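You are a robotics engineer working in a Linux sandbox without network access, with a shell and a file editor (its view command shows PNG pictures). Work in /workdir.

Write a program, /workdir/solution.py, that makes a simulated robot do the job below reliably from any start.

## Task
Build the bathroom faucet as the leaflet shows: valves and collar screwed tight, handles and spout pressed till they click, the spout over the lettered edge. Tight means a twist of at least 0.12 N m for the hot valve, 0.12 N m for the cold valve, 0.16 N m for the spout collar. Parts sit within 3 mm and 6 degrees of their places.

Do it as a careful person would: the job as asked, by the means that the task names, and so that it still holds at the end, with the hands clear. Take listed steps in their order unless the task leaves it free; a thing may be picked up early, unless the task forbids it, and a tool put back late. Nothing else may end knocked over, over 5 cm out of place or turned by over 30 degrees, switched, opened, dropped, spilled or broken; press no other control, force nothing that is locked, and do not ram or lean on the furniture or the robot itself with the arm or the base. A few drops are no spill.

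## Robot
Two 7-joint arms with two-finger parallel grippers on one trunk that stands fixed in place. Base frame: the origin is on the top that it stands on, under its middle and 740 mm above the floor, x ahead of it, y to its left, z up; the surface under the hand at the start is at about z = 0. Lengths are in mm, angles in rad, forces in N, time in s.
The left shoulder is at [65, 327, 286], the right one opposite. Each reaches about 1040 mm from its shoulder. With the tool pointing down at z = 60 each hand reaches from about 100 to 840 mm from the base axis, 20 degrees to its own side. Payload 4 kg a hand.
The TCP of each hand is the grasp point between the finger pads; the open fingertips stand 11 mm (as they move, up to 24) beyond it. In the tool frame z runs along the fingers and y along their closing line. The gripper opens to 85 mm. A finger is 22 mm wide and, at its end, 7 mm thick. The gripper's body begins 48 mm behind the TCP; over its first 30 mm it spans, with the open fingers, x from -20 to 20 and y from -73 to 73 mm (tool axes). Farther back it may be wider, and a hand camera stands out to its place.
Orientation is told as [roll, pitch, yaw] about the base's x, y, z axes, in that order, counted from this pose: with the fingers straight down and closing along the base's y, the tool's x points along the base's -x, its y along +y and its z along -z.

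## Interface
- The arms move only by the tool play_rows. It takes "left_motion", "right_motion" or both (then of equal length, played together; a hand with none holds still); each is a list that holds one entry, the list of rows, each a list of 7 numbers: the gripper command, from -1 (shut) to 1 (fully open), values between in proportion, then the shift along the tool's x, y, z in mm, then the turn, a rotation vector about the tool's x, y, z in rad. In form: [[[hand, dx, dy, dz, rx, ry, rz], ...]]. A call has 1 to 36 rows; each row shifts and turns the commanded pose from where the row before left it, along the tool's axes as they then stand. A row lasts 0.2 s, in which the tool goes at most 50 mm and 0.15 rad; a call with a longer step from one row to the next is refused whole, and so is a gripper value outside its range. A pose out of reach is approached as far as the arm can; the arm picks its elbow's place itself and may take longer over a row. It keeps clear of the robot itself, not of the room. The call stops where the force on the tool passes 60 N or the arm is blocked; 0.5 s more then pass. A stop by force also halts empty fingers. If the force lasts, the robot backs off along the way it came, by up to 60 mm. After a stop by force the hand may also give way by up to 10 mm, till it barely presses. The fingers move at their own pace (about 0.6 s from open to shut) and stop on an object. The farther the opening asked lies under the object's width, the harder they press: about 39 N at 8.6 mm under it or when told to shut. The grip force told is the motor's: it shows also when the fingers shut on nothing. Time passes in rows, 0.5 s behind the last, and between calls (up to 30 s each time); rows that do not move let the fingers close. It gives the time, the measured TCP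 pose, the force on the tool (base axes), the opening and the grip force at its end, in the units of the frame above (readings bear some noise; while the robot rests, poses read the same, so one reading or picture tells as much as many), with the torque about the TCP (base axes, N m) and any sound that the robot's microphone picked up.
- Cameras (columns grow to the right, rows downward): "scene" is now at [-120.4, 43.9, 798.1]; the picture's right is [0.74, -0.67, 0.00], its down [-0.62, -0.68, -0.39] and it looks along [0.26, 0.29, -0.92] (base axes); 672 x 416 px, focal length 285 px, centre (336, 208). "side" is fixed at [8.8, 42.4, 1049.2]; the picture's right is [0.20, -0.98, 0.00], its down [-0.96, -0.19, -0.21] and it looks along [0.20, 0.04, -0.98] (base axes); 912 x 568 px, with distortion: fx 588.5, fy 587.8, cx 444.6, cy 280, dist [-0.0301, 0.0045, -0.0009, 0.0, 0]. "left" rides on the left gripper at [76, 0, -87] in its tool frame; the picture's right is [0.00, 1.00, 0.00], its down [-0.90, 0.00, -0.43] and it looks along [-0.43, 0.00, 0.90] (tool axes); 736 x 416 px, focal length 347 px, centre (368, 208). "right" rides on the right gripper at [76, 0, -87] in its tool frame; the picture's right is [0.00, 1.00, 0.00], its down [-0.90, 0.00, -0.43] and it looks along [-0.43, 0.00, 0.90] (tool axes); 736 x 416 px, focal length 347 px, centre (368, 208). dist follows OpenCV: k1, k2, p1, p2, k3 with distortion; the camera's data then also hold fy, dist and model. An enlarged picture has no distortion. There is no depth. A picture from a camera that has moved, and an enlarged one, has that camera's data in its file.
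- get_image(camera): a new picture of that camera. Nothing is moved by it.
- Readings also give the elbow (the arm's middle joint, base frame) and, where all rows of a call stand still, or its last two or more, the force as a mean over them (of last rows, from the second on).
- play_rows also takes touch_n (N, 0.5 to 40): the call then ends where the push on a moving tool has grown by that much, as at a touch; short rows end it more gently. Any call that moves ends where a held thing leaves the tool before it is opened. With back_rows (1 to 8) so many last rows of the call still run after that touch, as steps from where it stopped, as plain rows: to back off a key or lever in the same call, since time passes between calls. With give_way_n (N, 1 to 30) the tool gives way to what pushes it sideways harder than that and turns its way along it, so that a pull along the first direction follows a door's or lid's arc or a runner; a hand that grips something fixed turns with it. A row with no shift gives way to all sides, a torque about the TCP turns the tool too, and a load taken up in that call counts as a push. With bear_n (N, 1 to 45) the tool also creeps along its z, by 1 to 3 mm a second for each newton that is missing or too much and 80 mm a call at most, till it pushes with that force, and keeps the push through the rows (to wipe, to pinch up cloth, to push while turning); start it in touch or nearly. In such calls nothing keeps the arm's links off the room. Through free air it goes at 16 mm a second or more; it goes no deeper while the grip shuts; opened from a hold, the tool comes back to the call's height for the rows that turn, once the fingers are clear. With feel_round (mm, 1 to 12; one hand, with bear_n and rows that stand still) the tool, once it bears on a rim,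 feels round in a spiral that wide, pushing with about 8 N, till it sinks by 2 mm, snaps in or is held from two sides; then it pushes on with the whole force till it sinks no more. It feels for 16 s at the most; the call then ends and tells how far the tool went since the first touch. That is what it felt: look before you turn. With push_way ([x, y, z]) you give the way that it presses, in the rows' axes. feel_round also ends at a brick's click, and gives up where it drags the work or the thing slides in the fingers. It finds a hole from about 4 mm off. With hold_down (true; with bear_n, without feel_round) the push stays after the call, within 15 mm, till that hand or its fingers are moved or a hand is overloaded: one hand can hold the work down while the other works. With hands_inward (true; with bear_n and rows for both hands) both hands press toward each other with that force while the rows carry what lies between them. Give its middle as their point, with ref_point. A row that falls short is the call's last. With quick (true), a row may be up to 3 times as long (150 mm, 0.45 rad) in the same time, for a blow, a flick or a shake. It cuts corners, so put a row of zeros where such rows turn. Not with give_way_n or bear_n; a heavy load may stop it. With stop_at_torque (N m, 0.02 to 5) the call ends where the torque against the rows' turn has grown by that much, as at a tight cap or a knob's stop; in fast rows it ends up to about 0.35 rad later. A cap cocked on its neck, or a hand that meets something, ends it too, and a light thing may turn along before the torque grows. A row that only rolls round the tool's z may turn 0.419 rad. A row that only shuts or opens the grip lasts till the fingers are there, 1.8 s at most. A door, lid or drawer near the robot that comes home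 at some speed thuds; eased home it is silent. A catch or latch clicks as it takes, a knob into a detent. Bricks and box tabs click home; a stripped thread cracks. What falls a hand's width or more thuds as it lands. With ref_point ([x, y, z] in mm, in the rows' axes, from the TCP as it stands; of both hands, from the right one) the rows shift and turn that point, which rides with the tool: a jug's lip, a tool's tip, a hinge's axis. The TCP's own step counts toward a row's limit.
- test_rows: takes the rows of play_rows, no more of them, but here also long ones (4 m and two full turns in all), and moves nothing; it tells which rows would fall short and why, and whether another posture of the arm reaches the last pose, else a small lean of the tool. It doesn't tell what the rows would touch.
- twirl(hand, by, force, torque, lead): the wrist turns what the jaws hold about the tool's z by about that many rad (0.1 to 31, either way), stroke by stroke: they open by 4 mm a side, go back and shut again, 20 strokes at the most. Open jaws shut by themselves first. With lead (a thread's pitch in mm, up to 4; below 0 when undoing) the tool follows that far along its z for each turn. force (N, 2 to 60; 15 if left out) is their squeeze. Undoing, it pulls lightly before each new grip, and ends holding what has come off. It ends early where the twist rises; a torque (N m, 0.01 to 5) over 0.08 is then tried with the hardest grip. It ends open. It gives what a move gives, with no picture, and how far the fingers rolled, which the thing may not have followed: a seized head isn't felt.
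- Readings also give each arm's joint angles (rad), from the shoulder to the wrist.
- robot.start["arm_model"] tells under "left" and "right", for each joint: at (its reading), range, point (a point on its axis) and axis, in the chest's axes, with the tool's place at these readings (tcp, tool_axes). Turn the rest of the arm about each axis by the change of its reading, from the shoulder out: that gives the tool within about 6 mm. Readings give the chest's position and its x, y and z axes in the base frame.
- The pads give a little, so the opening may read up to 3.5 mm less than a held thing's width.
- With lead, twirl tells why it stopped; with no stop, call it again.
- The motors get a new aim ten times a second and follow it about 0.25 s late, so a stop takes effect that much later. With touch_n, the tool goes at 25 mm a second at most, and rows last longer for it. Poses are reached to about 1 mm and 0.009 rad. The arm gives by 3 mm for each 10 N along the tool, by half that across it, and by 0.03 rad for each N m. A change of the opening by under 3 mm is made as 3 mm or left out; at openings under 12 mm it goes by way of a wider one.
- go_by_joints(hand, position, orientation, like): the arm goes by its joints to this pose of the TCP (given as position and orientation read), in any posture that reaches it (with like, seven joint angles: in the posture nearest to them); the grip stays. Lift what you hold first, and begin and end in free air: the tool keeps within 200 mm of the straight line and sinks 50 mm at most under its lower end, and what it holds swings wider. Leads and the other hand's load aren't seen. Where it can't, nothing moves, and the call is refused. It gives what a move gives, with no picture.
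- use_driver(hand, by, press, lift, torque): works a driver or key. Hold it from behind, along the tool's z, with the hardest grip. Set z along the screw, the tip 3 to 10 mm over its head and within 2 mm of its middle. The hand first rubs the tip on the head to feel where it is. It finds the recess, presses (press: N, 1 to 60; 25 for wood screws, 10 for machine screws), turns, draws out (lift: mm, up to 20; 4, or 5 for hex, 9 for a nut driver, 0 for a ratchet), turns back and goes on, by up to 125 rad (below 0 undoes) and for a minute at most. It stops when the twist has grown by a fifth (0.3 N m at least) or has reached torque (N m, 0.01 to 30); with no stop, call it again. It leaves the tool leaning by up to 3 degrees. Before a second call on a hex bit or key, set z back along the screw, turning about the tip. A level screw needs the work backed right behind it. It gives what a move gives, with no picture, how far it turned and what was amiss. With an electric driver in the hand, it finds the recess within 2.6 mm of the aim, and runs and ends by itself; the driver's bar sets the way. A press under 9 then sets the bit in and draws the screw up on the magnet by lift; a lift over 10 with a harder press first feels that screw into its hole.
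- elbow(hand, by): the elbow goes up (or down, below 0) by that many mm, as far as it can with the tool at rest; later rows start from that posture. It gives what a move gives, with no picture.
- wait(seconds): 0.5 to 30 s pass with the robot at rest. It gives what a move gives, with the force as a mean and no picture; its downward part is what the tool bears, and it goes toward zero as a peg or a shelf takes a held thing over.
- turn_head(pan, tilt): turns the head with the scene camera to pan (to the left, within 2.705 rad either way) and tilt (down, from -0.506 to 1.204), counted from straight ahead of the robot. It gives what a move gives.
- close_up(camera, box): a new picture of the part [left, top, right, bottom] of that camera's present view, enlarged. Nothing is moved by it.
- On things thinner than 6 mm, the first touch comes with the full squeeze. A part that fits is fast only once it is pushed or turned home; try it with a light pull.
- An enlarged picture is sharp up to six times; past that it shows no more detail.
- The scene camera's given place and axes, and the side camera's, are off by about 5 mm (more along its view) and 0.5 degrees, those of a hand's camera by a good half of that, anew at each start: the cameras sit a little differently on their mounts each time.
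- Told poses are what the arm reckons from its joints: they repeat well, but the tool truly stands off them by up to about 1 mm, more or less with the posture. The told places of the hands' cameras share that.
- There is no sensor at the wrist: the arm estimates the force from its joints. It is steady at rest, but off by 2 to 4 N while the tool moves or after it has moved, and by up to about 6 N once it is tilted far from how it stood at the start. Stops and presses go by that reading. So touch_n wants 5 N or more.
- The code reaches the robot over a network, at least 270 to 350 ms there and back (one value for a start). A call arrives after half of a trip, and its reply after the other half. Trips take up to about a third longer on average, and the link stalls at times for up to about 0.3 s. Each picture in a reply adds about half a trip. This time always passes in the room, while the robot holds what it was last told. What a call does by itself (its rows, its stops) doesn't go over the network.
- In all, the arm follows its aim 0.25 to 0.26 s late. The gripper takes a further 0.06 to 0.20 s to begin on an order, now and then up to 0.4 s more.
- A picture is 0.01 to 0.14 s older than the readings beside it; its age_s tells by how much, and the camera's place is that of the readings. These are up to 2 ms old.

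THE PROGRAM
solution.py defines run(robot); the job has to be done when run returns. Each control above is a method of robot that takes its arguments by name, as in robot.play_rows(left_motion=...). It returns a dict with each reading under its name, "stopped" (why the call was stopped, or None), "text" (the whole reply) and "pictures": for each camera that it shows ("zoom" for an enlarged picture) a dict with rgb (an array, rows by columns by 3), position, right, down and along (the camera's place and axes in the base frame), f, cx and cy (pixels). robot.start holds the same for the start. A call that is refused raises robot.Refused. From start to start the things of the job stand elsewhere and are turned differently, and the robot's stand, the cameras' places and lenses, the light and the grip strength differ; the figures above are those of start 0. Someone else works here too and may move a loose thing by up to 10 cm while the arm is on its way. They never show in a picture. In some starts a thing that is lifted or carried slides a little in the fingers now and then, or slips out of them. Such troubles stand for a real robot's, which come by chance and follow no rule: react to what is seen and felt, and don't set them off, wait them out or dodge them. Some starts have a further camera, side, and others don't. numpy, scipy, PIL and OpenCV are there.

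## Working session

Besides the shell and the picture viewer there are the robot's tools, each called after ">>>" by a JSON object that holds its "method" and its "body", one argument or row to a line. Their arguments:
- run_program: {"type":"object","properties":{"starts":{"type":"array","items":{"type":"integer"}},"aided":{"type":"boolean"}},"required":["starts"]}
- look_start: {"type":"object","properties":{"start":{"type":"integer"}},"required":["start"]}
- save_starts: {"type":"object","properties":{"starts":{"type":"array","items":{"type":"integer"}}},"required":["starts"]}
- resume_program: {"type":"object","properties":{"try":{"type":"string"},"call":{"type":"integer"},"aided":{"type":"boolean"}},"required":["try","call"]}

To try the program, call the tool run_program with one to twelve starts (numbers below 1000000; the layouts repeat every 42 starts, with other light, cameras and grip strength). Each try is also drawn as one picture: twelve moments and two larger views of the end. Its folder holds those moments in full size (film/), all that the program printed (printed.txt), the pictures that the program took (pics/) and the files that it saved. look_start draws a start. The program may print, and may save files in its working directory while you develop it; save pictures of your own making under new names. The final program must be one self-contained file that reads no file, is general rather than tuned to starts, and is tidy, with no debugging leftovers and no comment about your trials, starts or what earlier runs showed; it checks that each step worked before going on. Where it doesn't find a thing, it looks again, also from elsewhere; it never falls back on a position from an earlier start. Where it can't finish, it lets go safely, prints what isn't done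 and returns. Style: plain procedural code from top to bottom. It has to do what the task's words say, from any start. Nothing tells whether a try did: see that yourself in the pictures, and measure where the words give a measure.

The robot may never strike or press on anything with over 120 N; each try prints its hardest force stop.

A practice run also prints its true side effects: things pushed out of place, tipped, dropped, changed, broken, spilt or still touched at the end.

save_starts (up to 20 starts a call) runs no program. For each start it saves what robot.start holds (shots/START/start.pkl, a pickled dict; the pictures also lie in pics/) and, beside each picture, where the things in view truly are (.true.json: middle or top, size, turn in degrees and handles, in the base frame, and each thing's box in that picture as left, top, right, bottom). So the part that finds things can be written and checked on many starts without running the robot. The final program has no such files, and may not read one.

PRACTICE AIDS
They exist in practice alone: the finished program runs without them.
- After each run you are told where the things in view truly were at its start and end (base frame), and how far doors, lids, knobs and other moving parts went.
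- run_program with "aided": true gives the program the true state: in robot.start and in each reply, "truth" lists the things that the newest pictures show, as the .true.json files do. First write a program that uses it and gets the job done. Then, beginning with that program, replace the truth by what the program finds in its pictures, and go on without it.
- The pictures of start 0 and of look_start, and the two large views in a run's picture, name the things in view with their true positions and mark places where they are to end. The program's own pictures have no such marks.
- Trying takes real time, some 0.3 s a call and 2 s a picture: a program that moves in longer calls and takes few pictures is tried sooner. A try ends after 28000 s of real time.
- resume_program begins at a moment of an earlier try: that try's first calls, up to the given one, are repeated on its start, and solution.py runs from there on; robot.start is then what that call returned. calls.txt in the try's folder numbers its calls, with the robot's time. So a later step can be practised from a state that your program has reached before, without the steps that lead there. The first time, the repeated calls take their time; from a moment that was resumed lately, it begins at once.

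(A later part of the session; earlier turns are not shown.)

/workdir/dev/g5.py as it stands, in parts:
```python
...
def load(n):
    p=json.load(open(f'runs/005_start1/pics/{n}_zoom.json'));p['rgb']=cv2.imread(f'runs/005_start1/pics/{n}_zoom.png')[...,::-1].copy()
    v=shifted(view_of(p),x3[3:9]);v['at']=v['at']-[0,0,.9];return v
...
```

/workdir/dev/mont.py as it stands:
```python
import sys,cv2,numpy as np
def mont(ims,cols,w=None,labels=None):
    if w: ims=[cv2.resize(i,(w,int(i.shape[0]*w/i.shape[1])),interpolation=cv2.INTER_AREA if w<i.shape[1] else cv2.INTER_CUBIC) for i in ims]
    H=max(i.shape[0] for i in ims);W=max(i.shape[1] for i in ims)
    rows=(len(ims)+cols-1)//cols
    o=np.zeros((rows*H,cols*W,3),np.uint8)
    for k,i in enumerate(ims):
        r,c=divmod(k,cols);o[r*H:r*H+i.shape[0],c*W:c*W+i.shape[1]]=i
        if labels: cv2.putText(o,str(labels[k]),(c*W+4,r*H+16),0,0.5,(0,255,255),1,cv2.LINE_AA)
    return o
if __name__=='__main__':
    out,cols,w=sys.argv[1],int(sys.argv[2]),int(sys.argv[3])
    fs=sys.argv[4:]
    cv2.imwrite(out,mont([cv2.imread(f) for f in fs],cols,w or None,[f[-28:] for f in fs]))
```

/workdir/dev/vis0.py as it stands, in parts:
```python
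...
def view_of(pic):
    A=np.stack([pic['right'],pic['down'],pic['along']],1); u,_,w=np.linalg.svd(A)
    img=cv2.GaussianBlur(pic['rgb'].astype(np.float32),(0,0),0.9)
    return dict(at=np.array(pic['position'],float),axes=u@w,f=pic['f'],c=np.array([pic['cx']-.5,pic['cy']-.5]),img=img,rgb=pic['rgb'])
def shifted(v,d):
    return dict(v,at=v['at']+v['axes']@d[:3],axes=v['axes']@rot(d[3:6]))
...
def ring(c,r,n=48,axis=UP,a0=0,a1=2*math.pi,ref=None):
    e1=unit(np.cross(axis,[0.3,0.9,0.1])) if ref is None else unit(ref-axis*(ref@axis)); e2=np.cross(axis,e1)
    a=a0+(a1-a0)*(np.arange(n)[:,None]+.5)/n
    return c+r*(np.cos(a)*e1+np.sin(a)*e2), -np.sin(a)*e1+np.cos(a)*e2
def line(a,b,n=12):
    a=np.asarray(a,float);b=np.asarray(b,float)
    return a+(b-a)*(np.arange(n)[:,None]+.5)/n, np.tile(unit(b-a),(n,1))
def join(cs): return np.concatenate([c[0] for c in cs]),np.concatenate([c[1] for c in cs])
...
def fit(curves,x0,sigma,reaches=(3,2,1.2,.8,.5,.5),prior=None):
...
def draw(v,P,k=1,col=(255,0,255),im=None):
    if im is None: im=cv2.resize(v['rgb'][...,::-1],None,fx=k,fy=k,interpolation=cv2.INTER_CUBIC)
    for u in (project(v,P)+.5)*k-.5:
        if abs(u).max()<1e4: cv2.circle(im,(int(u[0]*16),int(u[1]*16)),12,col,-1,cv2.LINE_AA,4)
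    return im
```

View /workdir/view/a.png

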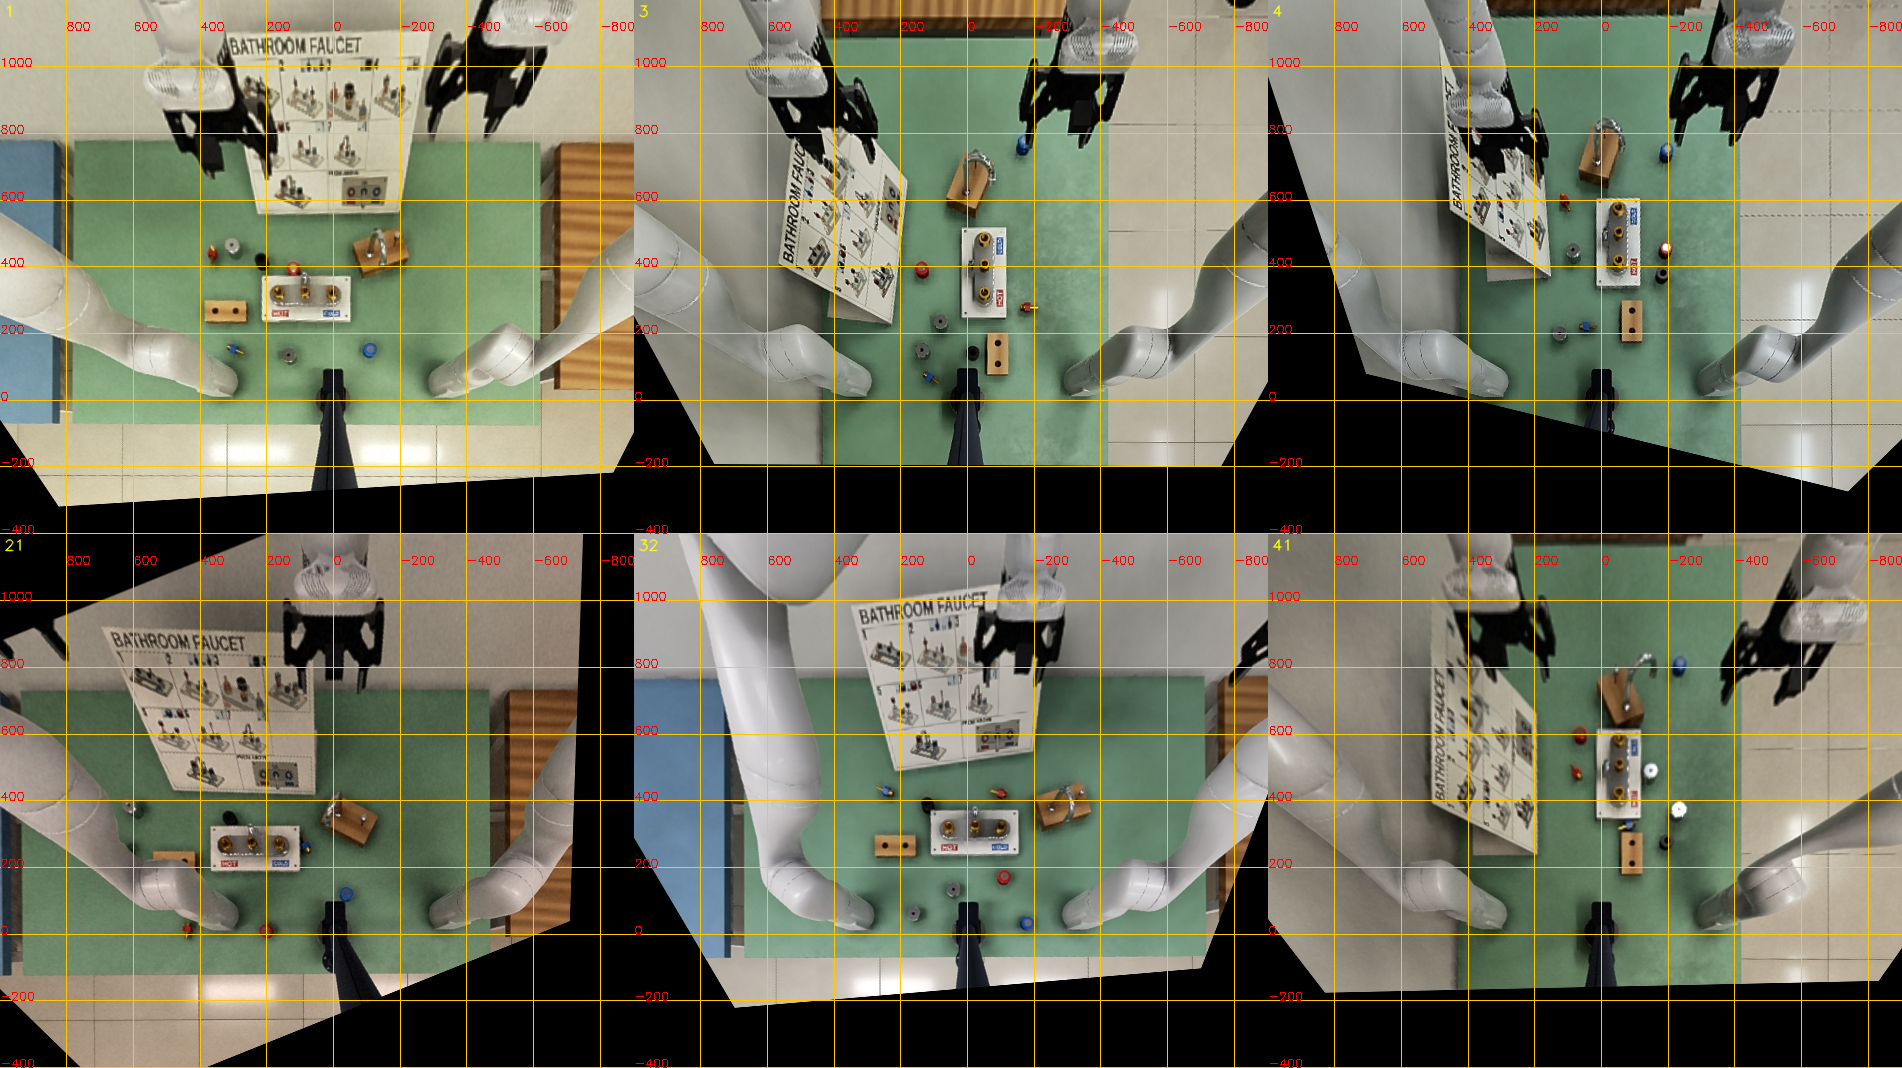

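```bash
cd /workdir; mkdir -p src
cat > src/00_head.py <<'E'
"""Build the bathroom faucet: valves, collar, covers, handles, plug rod, spout.

Lengths are in mm and angles in rad.  A pose is a 4 x 4 matrix in the base frame.  A part's frame
has its origin in the middle of its lower end and z along its axis.  The plate's frame lies on the
table under the middle port, with x away from the lettered edge and y toward HOT.
"""
import math
import re
from types import SimpleNamespace

import cv2
import numpy as np
from scipy.spatial.transform import Rotation

HANDS = ("left", "right")
X, Y, Z = np.eye(3)
TOOL_DOWN = np.diag([-1.0, 1.0, -1.0])
FULL_WIDTH = 85.2

# Solids of each kind of thing: (x, y, z from, z to, half length, half width, corner radius).
SOLIDS = {
    "valve": [(0, 0, 0, 12, 9.2, 9.2, 9.2), (0, 0, 12, 28, 12, 12, 12), (0, 0, 28, 52, 4, 4, 4)],
    "collar": [(0, 0, 0, 26.5, 19, 19, 19)],
    "cover": [(0, 0, 0, 37.3, 20, 20, 20)],
    "handle": [(0, 0, 0, 26, 19, 19, 19)],
    "rod": [(0, 0, 0, 55, 2.5, 2.5, 2.5), (0, 0, 55, 73, 7.5, 7.5, 7.5)],
    "spout": [(0, 0, 0, 29, 7.5, 7.5, 7.5), (0, 0, 29, 34, 12, 12, 12), (0, 0, 34, 112, 8, 8, 8),
              (6, 0, 112, 136, 13, 8, 8), (35, 0, 128, 148, 26, 8, 8), (64, 0, 112, 136, 13, 8, 8),
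              (70, 0, 80, 112, 10, 10, 10)],
    "plate": [(0, 0, 0, 18, 65, 130, 0), (0, 0, 18, 38, 28, 103, 28), (38, 0, 18, 38, 15, 15, 0),
              (0, 75, 38, 52, 16, 16, 16), (0, -75, 38, 52, 16, 16, 16),
              (0, 0, 38, 60, 13.3, 13.3, 13.3), (38, 0, 38, 68, 6.5, 6.5, 6.5)],
    "valve block": [(0, 0, 0, 20, 30, 60, 0)],
    "spout block": [(0, 0, 0, 34, 45, 70, 0)],
    "leaflet": [(45, 0, 0, 300, 48, 213, 0)],
    "wall": [(500, 0, -700, 2000, 500, 3000, 0)],
}
LEAFLET_LEAN = 0.468
MAST = [(0, 0, 0, 45, 50, 50, 50), (0, 0, 45, 125, 40, 35, 20), (-15, 0, 92, 125, 85, 28, 10),
        (-5, 0, 125, 720, 30, 25, 20), (-60, 0, 680, 900, 150, 150, 140)]

S = SimpleNamespace()


class Trouble(Exception):
    """A step did not work out."""
E
cat > src/10_geom.py <<'E'


# ---------------------------------------------------------------- geometry

def unit(v):
    v = np.asarray(v, float)
    return v / np.maximum(np.linalg.norm(v, axis=-1, keepdims=True), 1e-9)


def rot(vector):
    return cv2.Rodrigues(np.asarray(vector, float))[0]


def rotvec(matrix):
    return Rotation.from_matrix(matrix).as_rotvec()


def frame(at=(0, 0, 0), axes=None):
    pose = np.eye(4)
    pose[:3, 3] = at
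    if axes is not None:
        pose[:3, :3] = axes
    return pose


def flat(x, y, yaw=0.0, z=0.0):
    return frame((x, y, z), rot(Z * yaw))


def inverse(pose):
    return frame(-pose[:3, :3].T @ pose[:3, 3], pose[:3, :3].T)


def apply(pose, points):
    return np.asarray(points, float) @ pose[:3, :3].T + pose[:3, 3]


def moved(pose, shift):
    return frame(shift) @ pose


def turned(pose, vector, about):
    """The pose turned by a rotation vector about a point, both in the base frame."""
    return frame(about) @ frame(axes=rot(vector)) @ frame(-np.asarray(about, float)) @ pose


def heading(vector):
    return math.atan2(vector[1], vector[0])


def wrap(angle):
    return (angle + math.pi) % (2 * math.pi) - math.pi


def angle_between(a, b):
    return math.acos(float(np.clip(unit(a) @ unit(b), -1, 1)))


def turn_onto(a, b):
    """The shortest rotation vector that takes direction a to direction b."""
    return unit(np.cross(a, b)) * angle_between(a, b)


def gap(a, b):
    """Distance and angle between two poses."""
    return np.linalg.norm(a[:3, 3] - b[:3, 3]), np.linalg.norm(rotvec(a[:3, :3].T @ b[:3, :3]))


def placed(pose, solids):
    return [(pose @ frame((x, y, (z0 + z1) / 2)), (hx, hy, (z1 - z0) / 2, r))
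            for x, y, z0, z1, hx, hy, r in solids]


def rod_between(a, b, radius):
    axes = rot(turn_onto(Z, b - a + [1e-6, 0, 0]))
    return frame((a + b) / 2, axes), (radius, radius, np.linalg.norm(b - a) / 2, radius)


def distance(solids, points):
    """Signed distance from each point to the nearest solid."""
    flat_points = np.asarray(points, float).reshape(-1, 3)
    best = np.full(len(flat_points), 100.0)
    for pose, (hx, hy, hz, r) in solids:
        offset = flat_points - pose[:3, 3]
        near = np.flatnonzero((np.abs(offset) < np.abs(pose[:3, :3]) @ (hx, hy, hz) + 100).all(1))
        q = np.abs(offset[near] @ pose[:3, :3]) - (hx - r, hy - r, hz)
        side = np.hypot(*np.maximum(q[:, :2], 0).T) + np.minimum(q[:, :2].max(1), 0) - r
        d = np.hypot(np.maximum(side, 0), np.maximum(q[:, 2], 0)) + np.minimum(np.maximum(side, q[:, 2]), 0)
        best[near] = np.minimum(best[near], d)
    return best.reshape(np.shape(points)[:-1])


def kind_of(name):
    return name if name in SOLIDS else name.split()[-1]


def solids_of(name, pose):
    if name == "leaflet":
        pose = pose @ frame(axes=rot(Y * LEAFLET_LEAN))
    return placed(pose, SOLIDS[kind_of(name)])


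def things_about(skip=()):
    return [s for name, pose in S.things.items() if name not in skip for s in solids_of(name, pose)]
E
cat > src/20_arm.py <<'E'


# ---------------------------------------------------------------- the arms: kinematics and clearance

def arm_model(hand):
    """Joint axes and tool of one arm with all joints at zero, in the base frame."""
    told = S.robot.start["arm_model"][hand]
    pose = frame(S.robot.start["chest position"], np.array(S.robot.start["chest axes"]).T)
    points, axes = [], []
    for at, point, axis in zip(told["at"], told["point"], told["axis"]):
        points.append(apply(pose, point))
        axes.append(pose[:3, :3] @ unit(axis))
        pose = pose @ turned(np.eye(4), -at * unit(axis), point)
    points, axes = np.array(points), np.array(axes)
    tool = pose @ frame(told["tcp"], np.array(told["tool_axes"]).T)
    tool[:3, :3] = Rotation.from_matrix(tool[:3, :3]).as_matrix()
    limits = np.array(told["range"]) + np.outer([0.12, 0.1, 0.12, 0.04, 0.12, 0.06, 0.1], [1, -1])
    limits[3, 0] = 0.25
    return SimpleNamespace(points=points, axes=axes, tool=tool, limits=limits, signs=np.sign(axes.sum(1)),
                           shoulder=np.r_[points[0, :2], points[1, 2]], upper=points[3, 2] - points[1, 2],
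                           fore=points[5, 2] - points[3, 2], wrist=tool[2, 3] - points[5, 2])


def forward(hand, q):
    """Tool poses, joint places and joint axes for rows of joint angles."""
    arm = S.arms[hand]
    q = np.atleast_2d(q)
    pose = np.tile(np.eye(4), (len(q), 1, 1))
    points, axes = [], []
    for point, axis, angle in zip(arm.points, arm.axes, q.T):
        points.append(pose[:, :3, :3] @ point + pose[:, :3, 3])
        axes.append(pose[:, :3, :3] @ axis)
        step = np.tile(np.eye(4), (len(q), 1, 1))
        step[:, :3, :3] = Rotation.from_rotvec(np.outer(angle, axis)).as_matrix()
        step[:, :3, 3] = point - step[:, :3, :3] @ point
        pose = pose @ step
    return pose @ arm.tool, np.stack(points, 1), np.stack(axes, 1)


def polish(hand, q, poses, rounds=3):
    """Newton steps that bring rows of joint angles to their poses; also tells which got there."""
    for last in [False] * rounds + [True]:
        tool, points, axes = forward(hand, q)
        miss = np.c_[(poses[:, :3, 3] - tool[:, :3, 3]) / 300,
                     rotvec(poses[:, :3, :3] @ tool[:, :3, :3].transpose(0, 2, 1))]
        if last:
            limits = S.arms[hand].limits
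            return q, (np.abs(miss).max(1) < 0.004) & ((q > limits[:, 0]) & (q < limits[:, 1])).all(1)
        jac = np.concatenate([np.cross(axes, tool[:, None, :3, 3] - points) / 300, axes], 2)
        pull = np.linalg.solve(jac.transpose(0, 2, 1) @ jac + 1e-4 * np.eye(6), miss[..., None])
        q = q + np.clip((jac @ pull)[..., 0], -0.4, 0.4)


def zyz(matrices, sign):
    b = sign * np.arccos(np.clip(matrices[:, 2, 2], -1, 1))
    a = np.arctan2(sign * matrices[:, 1, 2], sign * matrices[:, 0, 2])
    c = np.arctan2(sign * matrices[:, 2, 1], -sign * matrices[:, 2, 0])
    return np.c_[a, b, c]


def in_reach(hand, poses):
    """A quick test by the distance from shoulder to wrist."""
    arm = S.arms[hand]
    span = np.linalg.norm(poses[..., :3, 3] - arm.wrist * poses[..., :3, 2] - arm.shoulder, axis=-1)
    most, least = np.sqrt(arm.upper ** 2 + arm.fore ** 2 + 2 * arm.upper * arm.fore * np.cos(arm.limits[3]))
    return (span > least) & (span < most)


def postures(hand, pose):
    """Joint angles that put the tool at the pose, with the elbow up or swung a little aside."""
    arm = S.arms[hand]
    if not in_reach(hand, pose):
        return np.zeros((0, 7))
    reach = pose[:3, 3] - arm.wrist * pose[:3, 2] - arm.shoulder
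    span, along = np.linalg.norm(reach), unit(reach)
    lift = math.acos((arm.upper ** 2 + span ** 2 - arm.fore ** 2) / (2 * arm.upper * span))
    up = unit(Z - along * along[2])
    swing = np.array([0.01, -0.3, 0.3, -0.6, 0.6, -0.9, 0.9])[:, None]
    upper = math.cos(lift) * along + math.sin(lift) * (np.cos(swing) * up + np.sin(swing) * np.cross(along, up))
    fore = unit(reach - arm.upper * upper)
    hinge = unit(np.cross(upper, fore))
    upper_axes = np.stack([np.cross(hinge, upper), hinge, upper], 2)
    fore_axes = np.stack([np.cross(hinge, fore), hinge, fore], 2)
    bend = np.arccos((upper * fore).sum(1))
    wrist = fore_axes.transpose(0, 2, 1) @ pose[:3, :3] @ arm.tool[:3, :3].T
    q = np.vstack([np.c_[zyz(upper_axes, s), bend, zyz(wrist, w)] for s in (1, -1) for w in (1, -1)])
    q, ok = polish(hand, q * arm.signs, np.tile(pose, (len(q), 1, 1)))
    return q[ok]


def fingertip(width):
    """How far the fingertips stand beyond the TCP at this opening."""
    return math.sqrt(57 ** 2 - (width / 2 - 5.2) ** 2) - 32.4


def hand_balls(width):
    """Balls (x, y, z, radius) in the tool frame that cover the hand, a safety margin included."""
    a, tip = width / 2, fingertip(width)
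    finger = [(x, a + 3.7, tip - back, 4.4) for x in (-7.3, 0, 7.3) for back in (3.7, 10, 17, 25, 33)]
    finger += [(x, a + y, tip - 0.3, 0.5) for x in (-10.7, 10.7) for y in (0.5, 7)]
    for x in (-10, 10):
        finger += [(x, a + 18, tip - 49, 14), (x, a + 4, tip - 50, 11), (0.6 * x, a / 2 + 39, -55, 14),
                   (0.6 * x, 60, tip - 98, 15), (x, a / 2 + 14, -52, 12)]
    body = [(0, y, -68, 24) for y in (-24, 0, 24)]
    body += [(0, 0, z, 46) for z in (-105, -135, -165, -195, -230)] + [(0, 0, -270, 58), (0, 0, -310, 62)]
    body += [(-42, 0, -100, 29), (80, 0, -99, 25), (50, 0, -115, 16)] + [(58, y, -152, 24) for y in (-28, 0, 28)]
    return np.array(finger + [(x, -y, z, r) for x, y, z, r in finger] + body)


def load_balls(name, in_tool):
    """Balls in the tool frame that cover a held part."""
    balls = []
    for x, y, z0, z1, hx, hy, _ in SOLIDS[kind_of(name)]:
        for z in np.linspace(z0 + min(hy, z1 - z0) / 2, z1 - min(hy, z1 - z0) / 2, int((z1 - z0) / max(hy, 6)) + 1):
            balls += [(*apply(in_tool, (x + dx, y, z)), 1.1 * hy) for dx in {hy - hx, 0, hx - hy}]
    return np.array(balls)


def robot_about(hand):
    """The mast, this arm's foot and the whole other arm."""
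    other = HANDS[hand == "left"]
    tool, points, _ = forward(other, joints(other))
    chain = [S.arms[other].shoulder, points[0, 3], points[0, 5], apply(tool[0], (0, 0, -160))]
    solids = placed(np.eye(4), MAST) + [rod_between(a, b, 52) for a, b in zip(chain, chain[1:])]
    solids += placed(tool[0], [(15, 0, -170, 25, 82, 75, 40)])
    for arm in S.arms.values():
        x, y, z = arm.shoulder
        solids += placed(np.eye(4), [(x, y, 0, z, 47, 47, 47), (x, y, z - 70, z + 50, 62, 62, 62)])
    return solids


def tool_clearance(poses, balls, solids):
    """The least gap between the balls and the solids or the table, for each tool pose."""
    at = poses[:, None, :3, 3] + balls[:, :3] @ poses[:, :3, :3].transpose(0, 2, 1)
    return (np.minimum(distance(solids, at), at[..., 2]) - balls[:, 3]).min(1)


def arm_clearance(hand, q, balls, solids):
    """The same for whole postures: the hand, the links, and the hand against its own upper arm."""
    tool, points, _ = forward(hand, q)
    shoulder, elbow, wrist = S.arms[hand].shoulder, points[:, 3], points[:, 5]
    links = [shoulder + t * (elbow - shoulder) for t in np.linspace(0.42, 1, 5)]
    links += [elbow + t * (wrist - elbow) for t in np.linspace(0.2, 0.85, 4)]
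    links = np.stack(links, 1)
    free = (np.minimum(distance(solids, links), links[..., 2]) - 66).min(1)
    at = tool[:, None, :3, 3] + balls[:, :3] @ tool[:, :3, :3].transpose(0, 2, 1) - shoulder
    upper = unit(elbow - shoulder)[:, None]
    t = np.clip((at * upper).sum(2, keepdims=True), 0, S.arms[hand].upper)
    own = (np.linalg.norm(at - t * upper, axis=2) - balls[:, 3] - 52).min(1)
    return np.minimum(np.minimum(free, own), tool_clearance(tool, balls, solids))


def between(a, b, step=25.0, turn=0.2):
    """Poses along the straight way from a to b, without a."""
    far, angle = gap(a, b)
    n = max(1, math.ceil(far / step), math.ceil(angle / turn))
    vector = rotvec(a[:3, :3].T @ b[:3, :3])
    return [frame(a[:3, 3] + t * (b[:3, 3] - a[:3, 3]), a[:3, :3] @ rot(t * vector)) for t in np.arange(1, n + 1) / n]


def best_posture(hand, poses, balls, solids, roll=0.0):
    """The best posture at the first pose from which the tool can follow the others, with its cost.

    The last joint has to leave room for a roll of the tool by this much, either way."""
    q = start = postures(hand, poses[0])
    if not len(q):
        return None
    arm = S.arms[hand]
    free, slack = arm_clearance(hand, q, balls, solids), np.full(len(q), 0.4)
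    for pose in [p for a, b in zip(poses, poses[1:]) for p in between(a, b)]:
        q, ok = polish(hand, q, np.tile(pose, (len(q), 1, 1)), 2)
        free = np.where(ok, np.minimum(free, arm_clearance(hand, q, balls, solids)), -1)
        slack = np.minimum(slack, np.minimum(q - arm.limits[:, 0], arm.limits[:, 1] - q).min(1))
    free[np.abs(q[:, 6]) + roll > arm.limits[6, 1]] = -1
    if free.max() < 0:
        return None
    height = forward(hand, start)[1][:, 3, 2]
    cost = (0.15 * np.abs(start - joints(hand)).max(1) + 0.1 * np.abs(start[:, [2, 4]]).sum(1) + 2 * (0.4 - slack)
            + (height.max() - height) / 300 + (start[:, 5] < 0) + 1 / (1 + np.maximum(free, 0)) + 100 * (free < 0))
    return start[cost.argmin()], cost.min()


def joint_line(a, b, step=0.03):
    return np.linspace(a, b, max(2, math.ceil(np.abs(b - a).max() / step) + 1))


def route(hand, goal, balls, solids):
    """Postures that lead clear of everything from the present one to the goal."""
    start = joints(hand)
    ends = arm_clearance(hand, np.array([start, goal]), balls, solids)

    def clear(path):
        q = np.vstack([joint_line(a, b) for a, b in zip(path, path[1:])])
        tcp = forward(hand, q)[0][:, :3, 3]
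        need = np.minimum(ends[0] - 1 + 0.15 * np.linalg.norm(tcp - tcp[0], axis=1),
                          ends[1] - 1 + 0.15 * np.linalg.norm(tcp - tcp[-1], axis=1))
        return (arm_clearance(hand, q, balls, solids) > np.minimum(need, 14)).all()

    def raised(q, rise):
        pose = forward(hand, q)[0][0]
        for at in between(pose, moved(pose, Z * rise)):
            (q,), ok = polish(hand, q[None], at[None], 2)
        return [q] if ok[0] else []

    middle = (start + goal) / 2
    ways = [[]]
    for rise in (40, 90, 160, 240):
        ways += [raised(middle, rise), raised(start, rise), raised(goal, rise), raised(start, rise) + raised(goal, rise)]
    for way in ways:
        if clear([start, *way, goal]):
            return [*way, goal]
    limits = S.arms[hand].limits
    for attempt in range(250):
        via = middle * [1, 0.3, 0.7, 0, 0.7, 0, 1] + [0, 0, 0, 1.2, 0, 1.2, 0] + S.random.normal(0, 0.5, 7)
        way = [np.clip(via, limits[:, 0], limits[:, 1])]
        if attempt % 2:
            way = raised(start, 90) + way + raised(goal, 90)
        if clear([start, *way, goal]):
            return [*way, goal]
    raise Trouble(f"no free way for the {hand} arm")
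E
cat > src/30_motion.py <<'E'


# ---------------------------------------------------------------- moving

def call(control, **arguments):
    reply = getattr(S.robot, control)(**arguments)
    if "left_position" in reply:
        S.now = reply
    return reply


def joints(hand):
    return np.array(S.now[hand + "_joint angles"], float)


def opening(hand):
    return S.now[hand + "_gripper_width"]


def force(hand):
    return np.array(S.now[hand + "_force"], float)


def tool_pose(hand):
    return frame(S.now[hand + "_position"],
                 Rotation.from_euler("xyz", S.now[hand + "_orientation"]).as_matrix() @ TOOL_DOWN)


def rows_through(hand, poses, step=45.0, turn=0.13):
    rows, at = [], S.aim[hand]
    for goal in poses:
        for pose in between(at, goal, step, turn):
            change = inverse(at) @ pose
            rows.append([S.grip[hand], *change[:3, 3].tolist(), *rotvec(change[:3, :3]).tolist()])
            at = pose
    return rows


def play(hand, rows, **options):
    """Play rows and keep track of the commanded pose; returns the last reply."""
    for first in range(0, len(rows), 36):
        reply = call("play_rows", **{hand + "_motion": [rows[first:first + 36]]}, **options)
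        for row in rows[first:first + 36]:
            S.aim[hand] = S.aim[hand] @ frame(row[1:4], rot(row[4:]))
        far, angle = gap(S.aim[hand], tool_pose(hand))
        if reply["stopped"] or "bear_n" in options or far > 6 or angle > 0.06:
            S.aim[hand] = tool_pose(hand)
        if reply["stopped"]:
            break
    return reply


def glide(hand, *poses, step=45.0, turn=0.13, **options):
    """Move the tool straight through the poses."""
    return play(hand, rows_through(hand, poses, step, turn), **options)


def set_opening(hand, width):
    S.grip[hand] = float(np.clip(2 * width / FULL_WIDTH - 1, -1, 1))
    return play(hand, [[S.grip[hand], 0, 0, 0, 0, 0, 0]])


def present_balls(hand):
    balls = hand_balls(opening(hand))
    if S.held and S.held.hand == hand:
        balls = np.vstack([balls, load_balls(S.held.name, S.held.in_tool)])
    return balls


def travel(hand, goal):
    """Go by the joints, round everything known, to a posture."""
    for posture in route(hand, goal, present_balls(hand), things_about() + robot_about(hand)):
        hop(hand, posture)


def hop(hand, posture, splits=3):
    start = joints(hand)
    if np.abs(posture - start).max() < 0.004:
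        return
    way = forward(hand, joint_line(start, posture, 0.1))[0]
    tcp = way[:, :3, 3]
    bulge = np.linalg.norm(tcp - np.linspace(tcp[0], tcp[-1], len(tcp)), axis=1).max()
    if not splits or (bulge < 130 and tcp[:, 2].min() > min(tcp[0, 2], tcp[-1, 2]) - 35):
        try:
            reply = call("go_by_joints", hand=hand, position=tcp[-1].tolist(), like=posture.tolist(),
                         orientation=Rotation.from_matrix(way[-1, :3, :3] @ TOOL_DOWN).as_euler("xyz").tolist())
        except S.robot.Refused as refusal:
            if not splits:
                raise Trouble(f"the {hand} arm can't go there: {refusal}")
        else:
            S.aim[hand] = tool_pose(hand) if reply["stopped"] else way[-1]
            if reply["stopped"]:
                raise Trouble(f"the {hand} arm was stopped: {reply['stopped']}")
            return
    hop(hand, (start + posture) / 2, splits - 1)
    hop(hand, posture, splits - 1)


def park(hand):
    """Hold the arm up and back, out of the other's way and out of the head camera's view."""
    travel(hand, np.array([0, -0.35, 0, 0.9, 0, 1.3, np.clip(joints(hand)[6], -1.6, 1.6)]))


def begin(robot):
    S.robot, S.now, S.held, S.things = robot, robot.start, None, {}
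    S.random = np.random.default_rng(0)
    S.arms = {hand: arm_model(hand) for hand in HANDS}
    S.aim = {hand: tool_pose(hand) for hand in HANDS}
    S.grip = {hand: 1.0 for hand in HANDS}
E
cat > dev/build.sh <<'E'
#!/bin/bash
# usage: build.sh [extra files]
cd /workdir; cat src/*.py "$@" > solution.py; python3 -m py_compile solution.py
E
chmod +x dev/build.sh
cat > dev/dbg.py <<'E'


import pickle
np.set_printoptions(precision=2, suppress=True, linewidth=170)
def extra(r):
    return ' | '.join(l for l in r['text'].split('\n') if not l.startswith(('clock', 'left_', 'right_', 'chest', 'head', 'left joints', 'right joints', 'truth')))
def brief(h, tag=''):
    r = S.now
    print(tag, f"t{r['clock']:.1f} p{r[h+'_position']} o{r[h+'_orientation']} F{r[h+'_force']} T{r[h+'_ft_torque']} w{r[h+'_gripper_width']} g{r[h+'_grip_force']} q7={joints(h)[6]}", extra(r))
def truth(name):
    return [t for t in S.robot.get_image(camera='scene')['truth'] if t['name'] == name]
def true_things(T):
    things = {}
    for t in T:
        n, c, yaw = t['name'], np.array(t['centre']), math.radians(t['yaw'])
        if n.endswith('valve'):
            tl = math.radians(t['tilt']); a = np.array([math.sin(yaw)*math.sin(tl), -math.cos(yaw)*math.sin(tl), math.cos(tl)])
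            things[n] = frame(c - 26*a - [0, 0, .5], rot(turn_onto(Z, a)))
        elif n == 'valve cover': things['second cover' if 'first cover' in things else 'first cover'] = flat(*c[:2])
        elif n.endswith('handle'): things[n.split()[0] + ' handle'] = flat(*c[:2])
        elif n == 'spout collar': things['collar'] = flat(*c[:2])
        elif n == 'plug rod': things['rod'] = flat(*c[:2], 0, 4)
        elif n == 'faucet spout': things['spout'] = flat(*c[:2], yaw - math.pi/2, 5) @ frame((-35, 0, 0))
        elif n == 'leaflet': things[n] = flat(*c[:2], yaw + math.pi/2) @ frame((-96, 0, 0))
        else: things[n] = flat(*c[:2], yaw + math.pi/2)
    if 'valve block' in things:
        things['plate'] = things['valve block'] @ frame((40, -235, 0)); things['wall'] = things['plate'] @ frame((470, 0, 0))
    return things
E
cat > dev/offline.py <<'E'
import sys,pickle,json,glob,types,time
sys.path.insert(0,'/workdir/dev')
src=''.join(open(f).read() for f in sorted(glob.glob('/workdir/src/*.py')))+open('/workdir/dev/dbg.py').read()
open('/tmp/allsrc.py','w').write(src)
exec(compile(src,'/tmp/allsrc.py','exec'))
from mont import mont
def load_start(s):
    r=types.SimpleNamespace(start=pickle.load(open(f'/workdir/shots/{s}/start.pkl','rb')),Refused=KeyError)
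    begin(r);T={}
    for f in sorted(glob.glob(f'/workdir/shots/{s}/pics/*.true.json')):
        for t in json.load(open(f))['things']: T[(t['name'],tuple(t['centre']))]=t
    return r,true_things(T.values())
E
cat > dev/t1.py <<'E'
exec(open('/workdir/dev/offline.py').read())
r,S.things=load_start(1)
for h in HANDS: print(gap(forward(h,joints(h))[0][0],tool_pose(h)))
print([round(fingertip(w),1) for w in(85.2,50,38,23,15,0)])
t=time.time()
for h in HANDS:
    pk=np.array([0,-.35,0,.9,0,1.3,1.6]);print(forward(h,pk)[0][0,:3,3],route(h,pk,present_balls(h),things_about()+robot_about(h)))
    S.now[h+'_joint angles']=pk
print(time.time()-t)
for n in ('hot valve','cold valve'):
  P=S.things[n];a=P[:3,2];c=apply(P,(0,0,20))
  for h in HANDS:
    for tilt in (0,30,40,45,50,60):
        t=math.radians(tilt);z=-(math.sin(t)*a+math.cos(t)*Z);x=-math.cos(t)*a+math.sin(t)*Z
        R=np.stack([x,np.cross(z,x),z],1)
        G=frame(c,R)@frame((11*math.sin(t)*.9,0,-(fingertip(36)-7)))
        b=hand_balls(36);so=things_about()+robot_about(h)
        t0=time.time();print(n,h,tilt,tool_clearance(G[None],b,so),best_posture(h,[G@frame((0,0,-80)),G],b,so),round(time.time()-t0,3))
E
python3 dev/t1.py
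```

```text
(np.float64(0.3359472896499068), np.float64(0.0010333003432278114))
(np.float64(0.5127370474590915), np.float64(0.0023627181282960363))
[10.6, 21.1, 22.9, 24.3, 24.6, 24.4]
[377.71 328.4  863.8 ] [array([ 0.  , -0.35,  0.  ,  0.9 ,  0.  ,  1.3 ,  1.6 ])]
[ 377.59 -328.78  863.85] [array([ 0.  , -0.35,  0.  ,  0.9 ,  0.  ,  1.3 ,  1.6 ])]
0.17777729034423828
hot valve left 0 [3.8] (array([-0.06,  0.44,  0.02,  2.04, -0.02,  0.66,  0.16]), np.float64(0.45333870458587877)) 0.032
hot valve left 30 [2.32] None 0.001
hot valve left 40 [3.08] None 0.001
hot valve left 45 [3.65] None 0.001
hot valve left 50 [4.31] None 0.001
hot valve left 60 [-6.9] None 0.001
hot valve right 0 [3.8] None 0.001
hot valve right 30 [2.32] None 0.031
hot valve right 40 [3.08] None 0.032
hot valve right 45 [3.65] None 0.031
hot valve right 50 [4.31] None 0.033
hot valve right 60 [-6.9] None 0.031
cold valve left 0 [-24.12] None 0.001
cold valve left 30 [-8.76] None 0.001
cold valve left 40 [0.63] None 0.03
cold valve left 45 [3.65] None 0.03
cold valve left 50 [-2.06] None 0.03
cold valve left 60 [-32.78] None 0.03
cold valve right 0 [-24.12] None 0.03
cold valve right 30 [-8.76] None 0.033
cold valve right 40 [0.63] None 0.032
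cold valve right 45 [3.65] None 0.032
cold valve right 50 [-2.06] None 0.031
cold valve right 60 [-32.78] None 0.03
```

```bash
cd /workdir; cat > dev/g8.py <<'E'
import pickle,sys
sys.path.insert(0,'dev')
from vis0 import *
from mont import mont
np.set_printoptions(precision=2,suppress=True,linewidth=170)
D=pickle.load(open('dev/geo1.pkl','rb'))
cs=[]
for s in(1,-1):
    c=[(-56,s*50,18.2),(-36,s*50,18.2),(-36,s*100,18.2),(-56,s*100,18.2)]
    cs+=[line(c[i],c[(i+1)%4],(8,20)[i%2]) for i in range(4)]
    cs+=[ring(np.array([0,s*75,z]),r,24) for z,r in((52,10.45),(52,15),(51,9.45),(51,16))]
P0,T0=join(cs)
V={i:view_of(D[i]['pic']) for i in range(40,52)}
def curves(x):
    R=rot([0,0,x[2]]);return [(shifted(V[i],x[3:9]),P0@R.T+[x[0],x[1],0],T0@R.T) for i in range(40,45)]
x,inf=fit(curves,[302,80,0,0,0,0,0,0,0],[3,3,.02,3,3,3,.01,.01,.01],(4,4,3,2,1.5,1,.7,.5,.5));print(x[:6],x[6:]*1000,x[2],inf['good'])
V=[shifted(V[i],x[3:9]) for i in range(45,52)]
def tube(v,C,T,r):
    n=unit(np.cross(T,C-v['at']));return np.vstack([C+r*n,C-r*n]),np.vstack([T,T])
def block(x):
    R=rot([0,0,x[2]]);c=np.array([(45,70,34),(-45,70,34),(-45,-70,34),(45,-70,34)])@R.T+[x[0],x[1],0]
    P,T=join([line(c[i],c[(i+1)%4],20) for i in range(4)]);return [(v,P,T) for v in V]
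b,inf=fit(block,[433,-136,math.radians(20)],[3,3,.05]);print('block',b,inf['good']);B=rot([0,0,b[2]]);Bt=np.array([b[0],b[1],0])
def tri(obs):
    A=0;bb=0
    for i,(u,w) in obs.items():
        v=V[i-45];d=unit(v['axes']@np.r_[(np.array([u,w])-v['c'])/v['f'],1]);M=np.eye(3)-np.outer(d,d);A=A+M;bb=bb+M@v['at']
    return (np.linalg.solve(A,bb)-Bt)@B
print('knob',tri({45:(421,280),48:(278,227),49:(278,171),50:(305,149)}),'flange',tri({45:(371,119),46:(396,113),49:(403,231),50:(374,220)}),'aer',tri({45:(208,216),46:(222,226),48:(456,160),49:(520,174),50:(535,248)}))
G=dict(x=9,y=35,z=5.5,rx=0,ry=-.035,rz=math.pi,r=8,R=35,h=104,fr=12,fz=31,fr2=10,fz2=33,ar=10,az=100,az0=86)
def spout(v,x):
    g=dict(zip(G,x));R=B@rot([g['rx'],g['ry'],0])@rot([0,0,g['rz']]);t=B@x[:3]+Bt
    L=dict(v,at=(v['at']-t)@R)
    X=np.array([1.,0,0]);Y=np.array([0,1.,0])
    c=[tube(L,*line((0,0,40),(0,0,g['h']),16),g['r']),tube(L,*ring(np.array([g['R'],0,g['h']]),g['R'],24,Y,0,math.pi,-X),g['r']),tube(L,*line((2*g['R'],0,g['az0']),(2*g['R'],0,g['az']),5),g['ar'])]
    c+=[ring(np.array([0,0,g['fz']]),g['fr'],24),ring(np.array([0,0,g['fz2']]),g['fr2'],24),ring(np.array([2*g['R'],0,g['az']]),g['ar'],20),ring(np.array([2*g['R'],0,g['az0']]),g['ar'],20)]
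    P,T=join(c);return v,P@R.T+t,T@R.T
sg=np.array([3,3,.01,.03,.03,.05]+[2]*10)
x,inf=fit(lambda x:[spout(v,x) for v in V],list(G.values()),sg,(5,5,4,4,3,3,2,2,1.5,1,1,.7,.5));print({k:round(float(a),3) for k,a in zip(G,x)},inf['good'])
def rod(v,y):
    c=B@[y[0],y[1],0]+Bt
    return (v,*join([ring(c+[0,0,77],y[2],20),ring(c+[0,0,y[3]],y[4],20),ring(c+[0,0,y[5]],y[4],20),tube(v,*line(c+[0,0,y[5]],c+[0,0,y[3]],5),y[4]),tube(v,*line(c+[0,0,36],c+[0,0,y[5]],8),y[6])]))
y,inf=fit(lambda y:[rod(v,y) for v in V],[0,-40,5.5,75,7.5,59,2.5],[2]*7,(2,2,1.5,1,1,.7,.5));print('rod',y,inf['good'])
cv2.imwrite('view/a.png',mont([draw(V[i],np.vstack([spout(V[i],x)[1],rod(V[i],y)[1]]),2)[:800,300:1300] for i in(0,1,3,5)],2))
E
python3 dev/g8.py
```

```text
[300.89  80.02  -0.    -2.14   1.4    5.77] [-0.36  2.51 -6.01] -0.002370868945567907 0.7703488372093024
block [ 431.56 -136.39    0.34] 0.7214285714285714
knob [  0.25 -39.75  75.58] flange [-0.02 35.25 40.56] aer [-71.89  35.18 106.51]
{'x': 5.95, 'y': 34.268, 'z': 5.5, 'rx': -0.01, 'ry': -0.089, 'rz': 3.156, 'r': 7.546, 'R': 31.561, 'h': 108.317, 'fr': 11.602, 'fz': 30.162, 'fr2': 8.845, 'fz2': 33.767, 'ar': 8.856, 'az': 100.834, 'az0': 92.09} 0.2640449438202247
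rod [  0.27 -40.01   5.44  74.81   7.41  60.75   2.62] 0.5116279069767442
```

View /workdir/view/a.png

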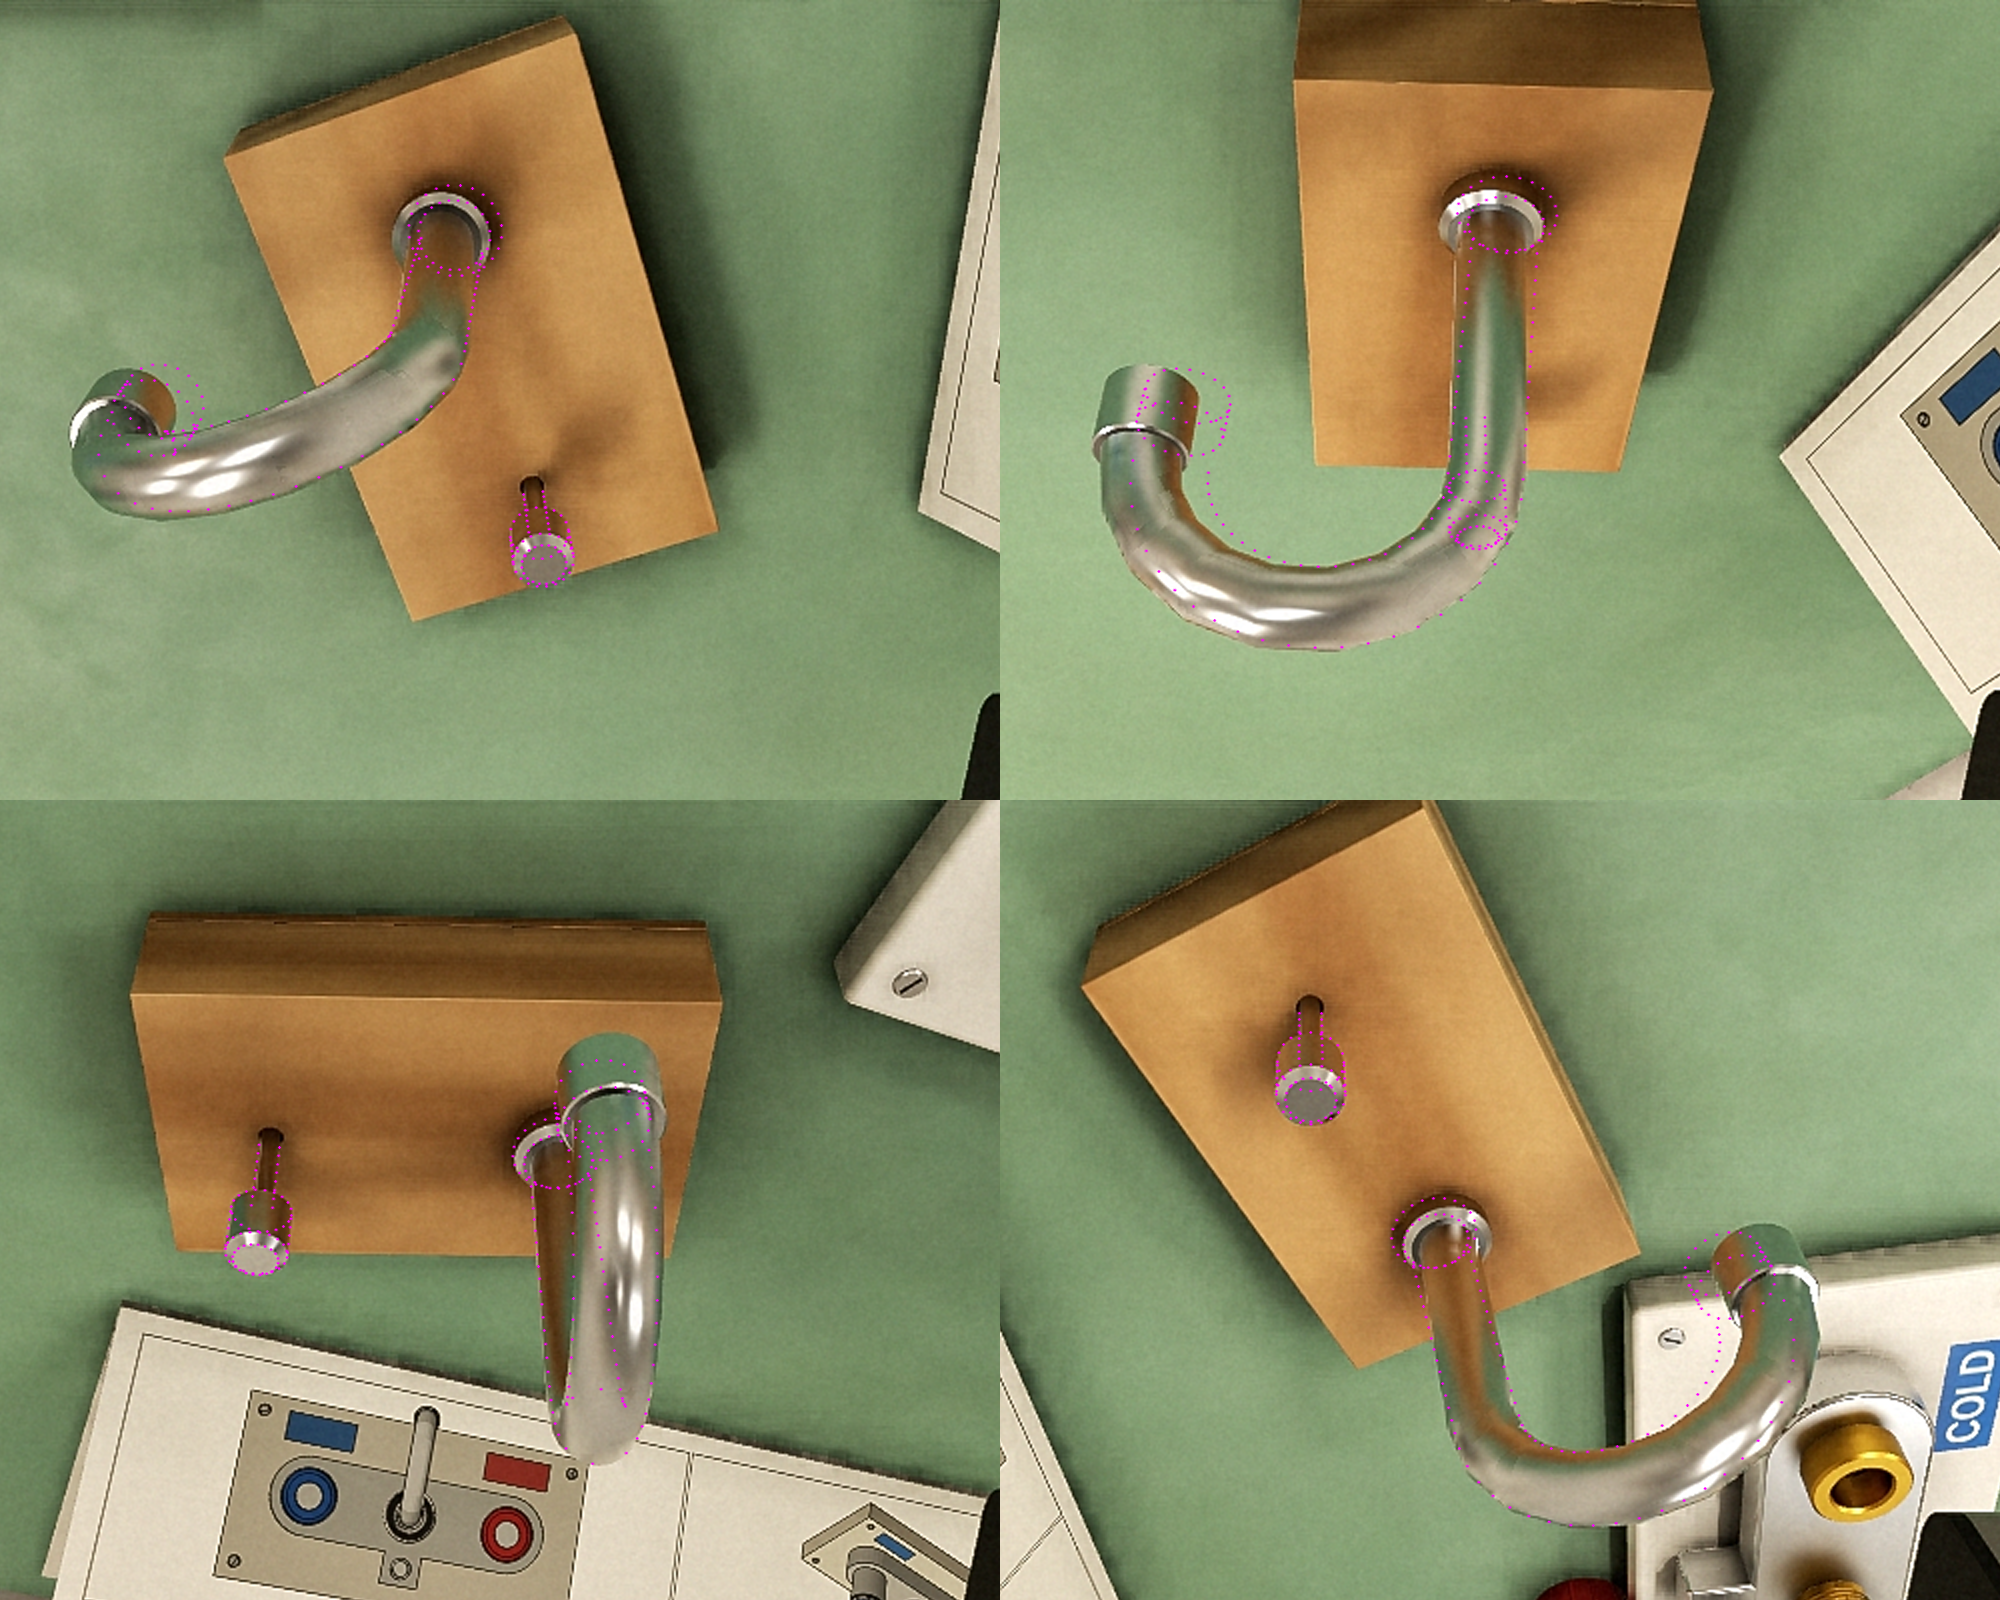

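```bash
cd /workdir; sed -i 's/^G=dict(x=9.*/G=dict(x=1,y=35,z=5.5,rx=0,ry=-.03,rz=math.pi,r=8,R=35,h=105,fr=12,fz=33.5,fr2=10.5,fz2=35,ar=10,az=99,az0=84)/; s/(5,5,4,4,3,3,2,2,1.5,1,1,.7,.5)/(3,2,2,1.5,1,1,.7,.5,.5)/; s/for i in(0,1,3,5)\],2/for i in(1,5)],2/' dev/g8.py; python3 dev/g8.py | tail -2
```

```text
{'x': 0.909, 'y': 35.029, 'z': 5.5, 'rx': 0.0, 'ry': -0.035, 'rz': 3.14, 'r': 7.882, 'R': 34.953, 'h': 103.651, 'fr': 11.967, 'fz': 35.752, 'fr2': 11.968, 'fz2': 35.769, 'ar': 9.492, 'az': 105.66, 'az0': 89.018} 0.5128410914927769
rod [  0.27 -40.01   5.44  74.81   7.41  60.75   2.62] 0.5116279069767442
```

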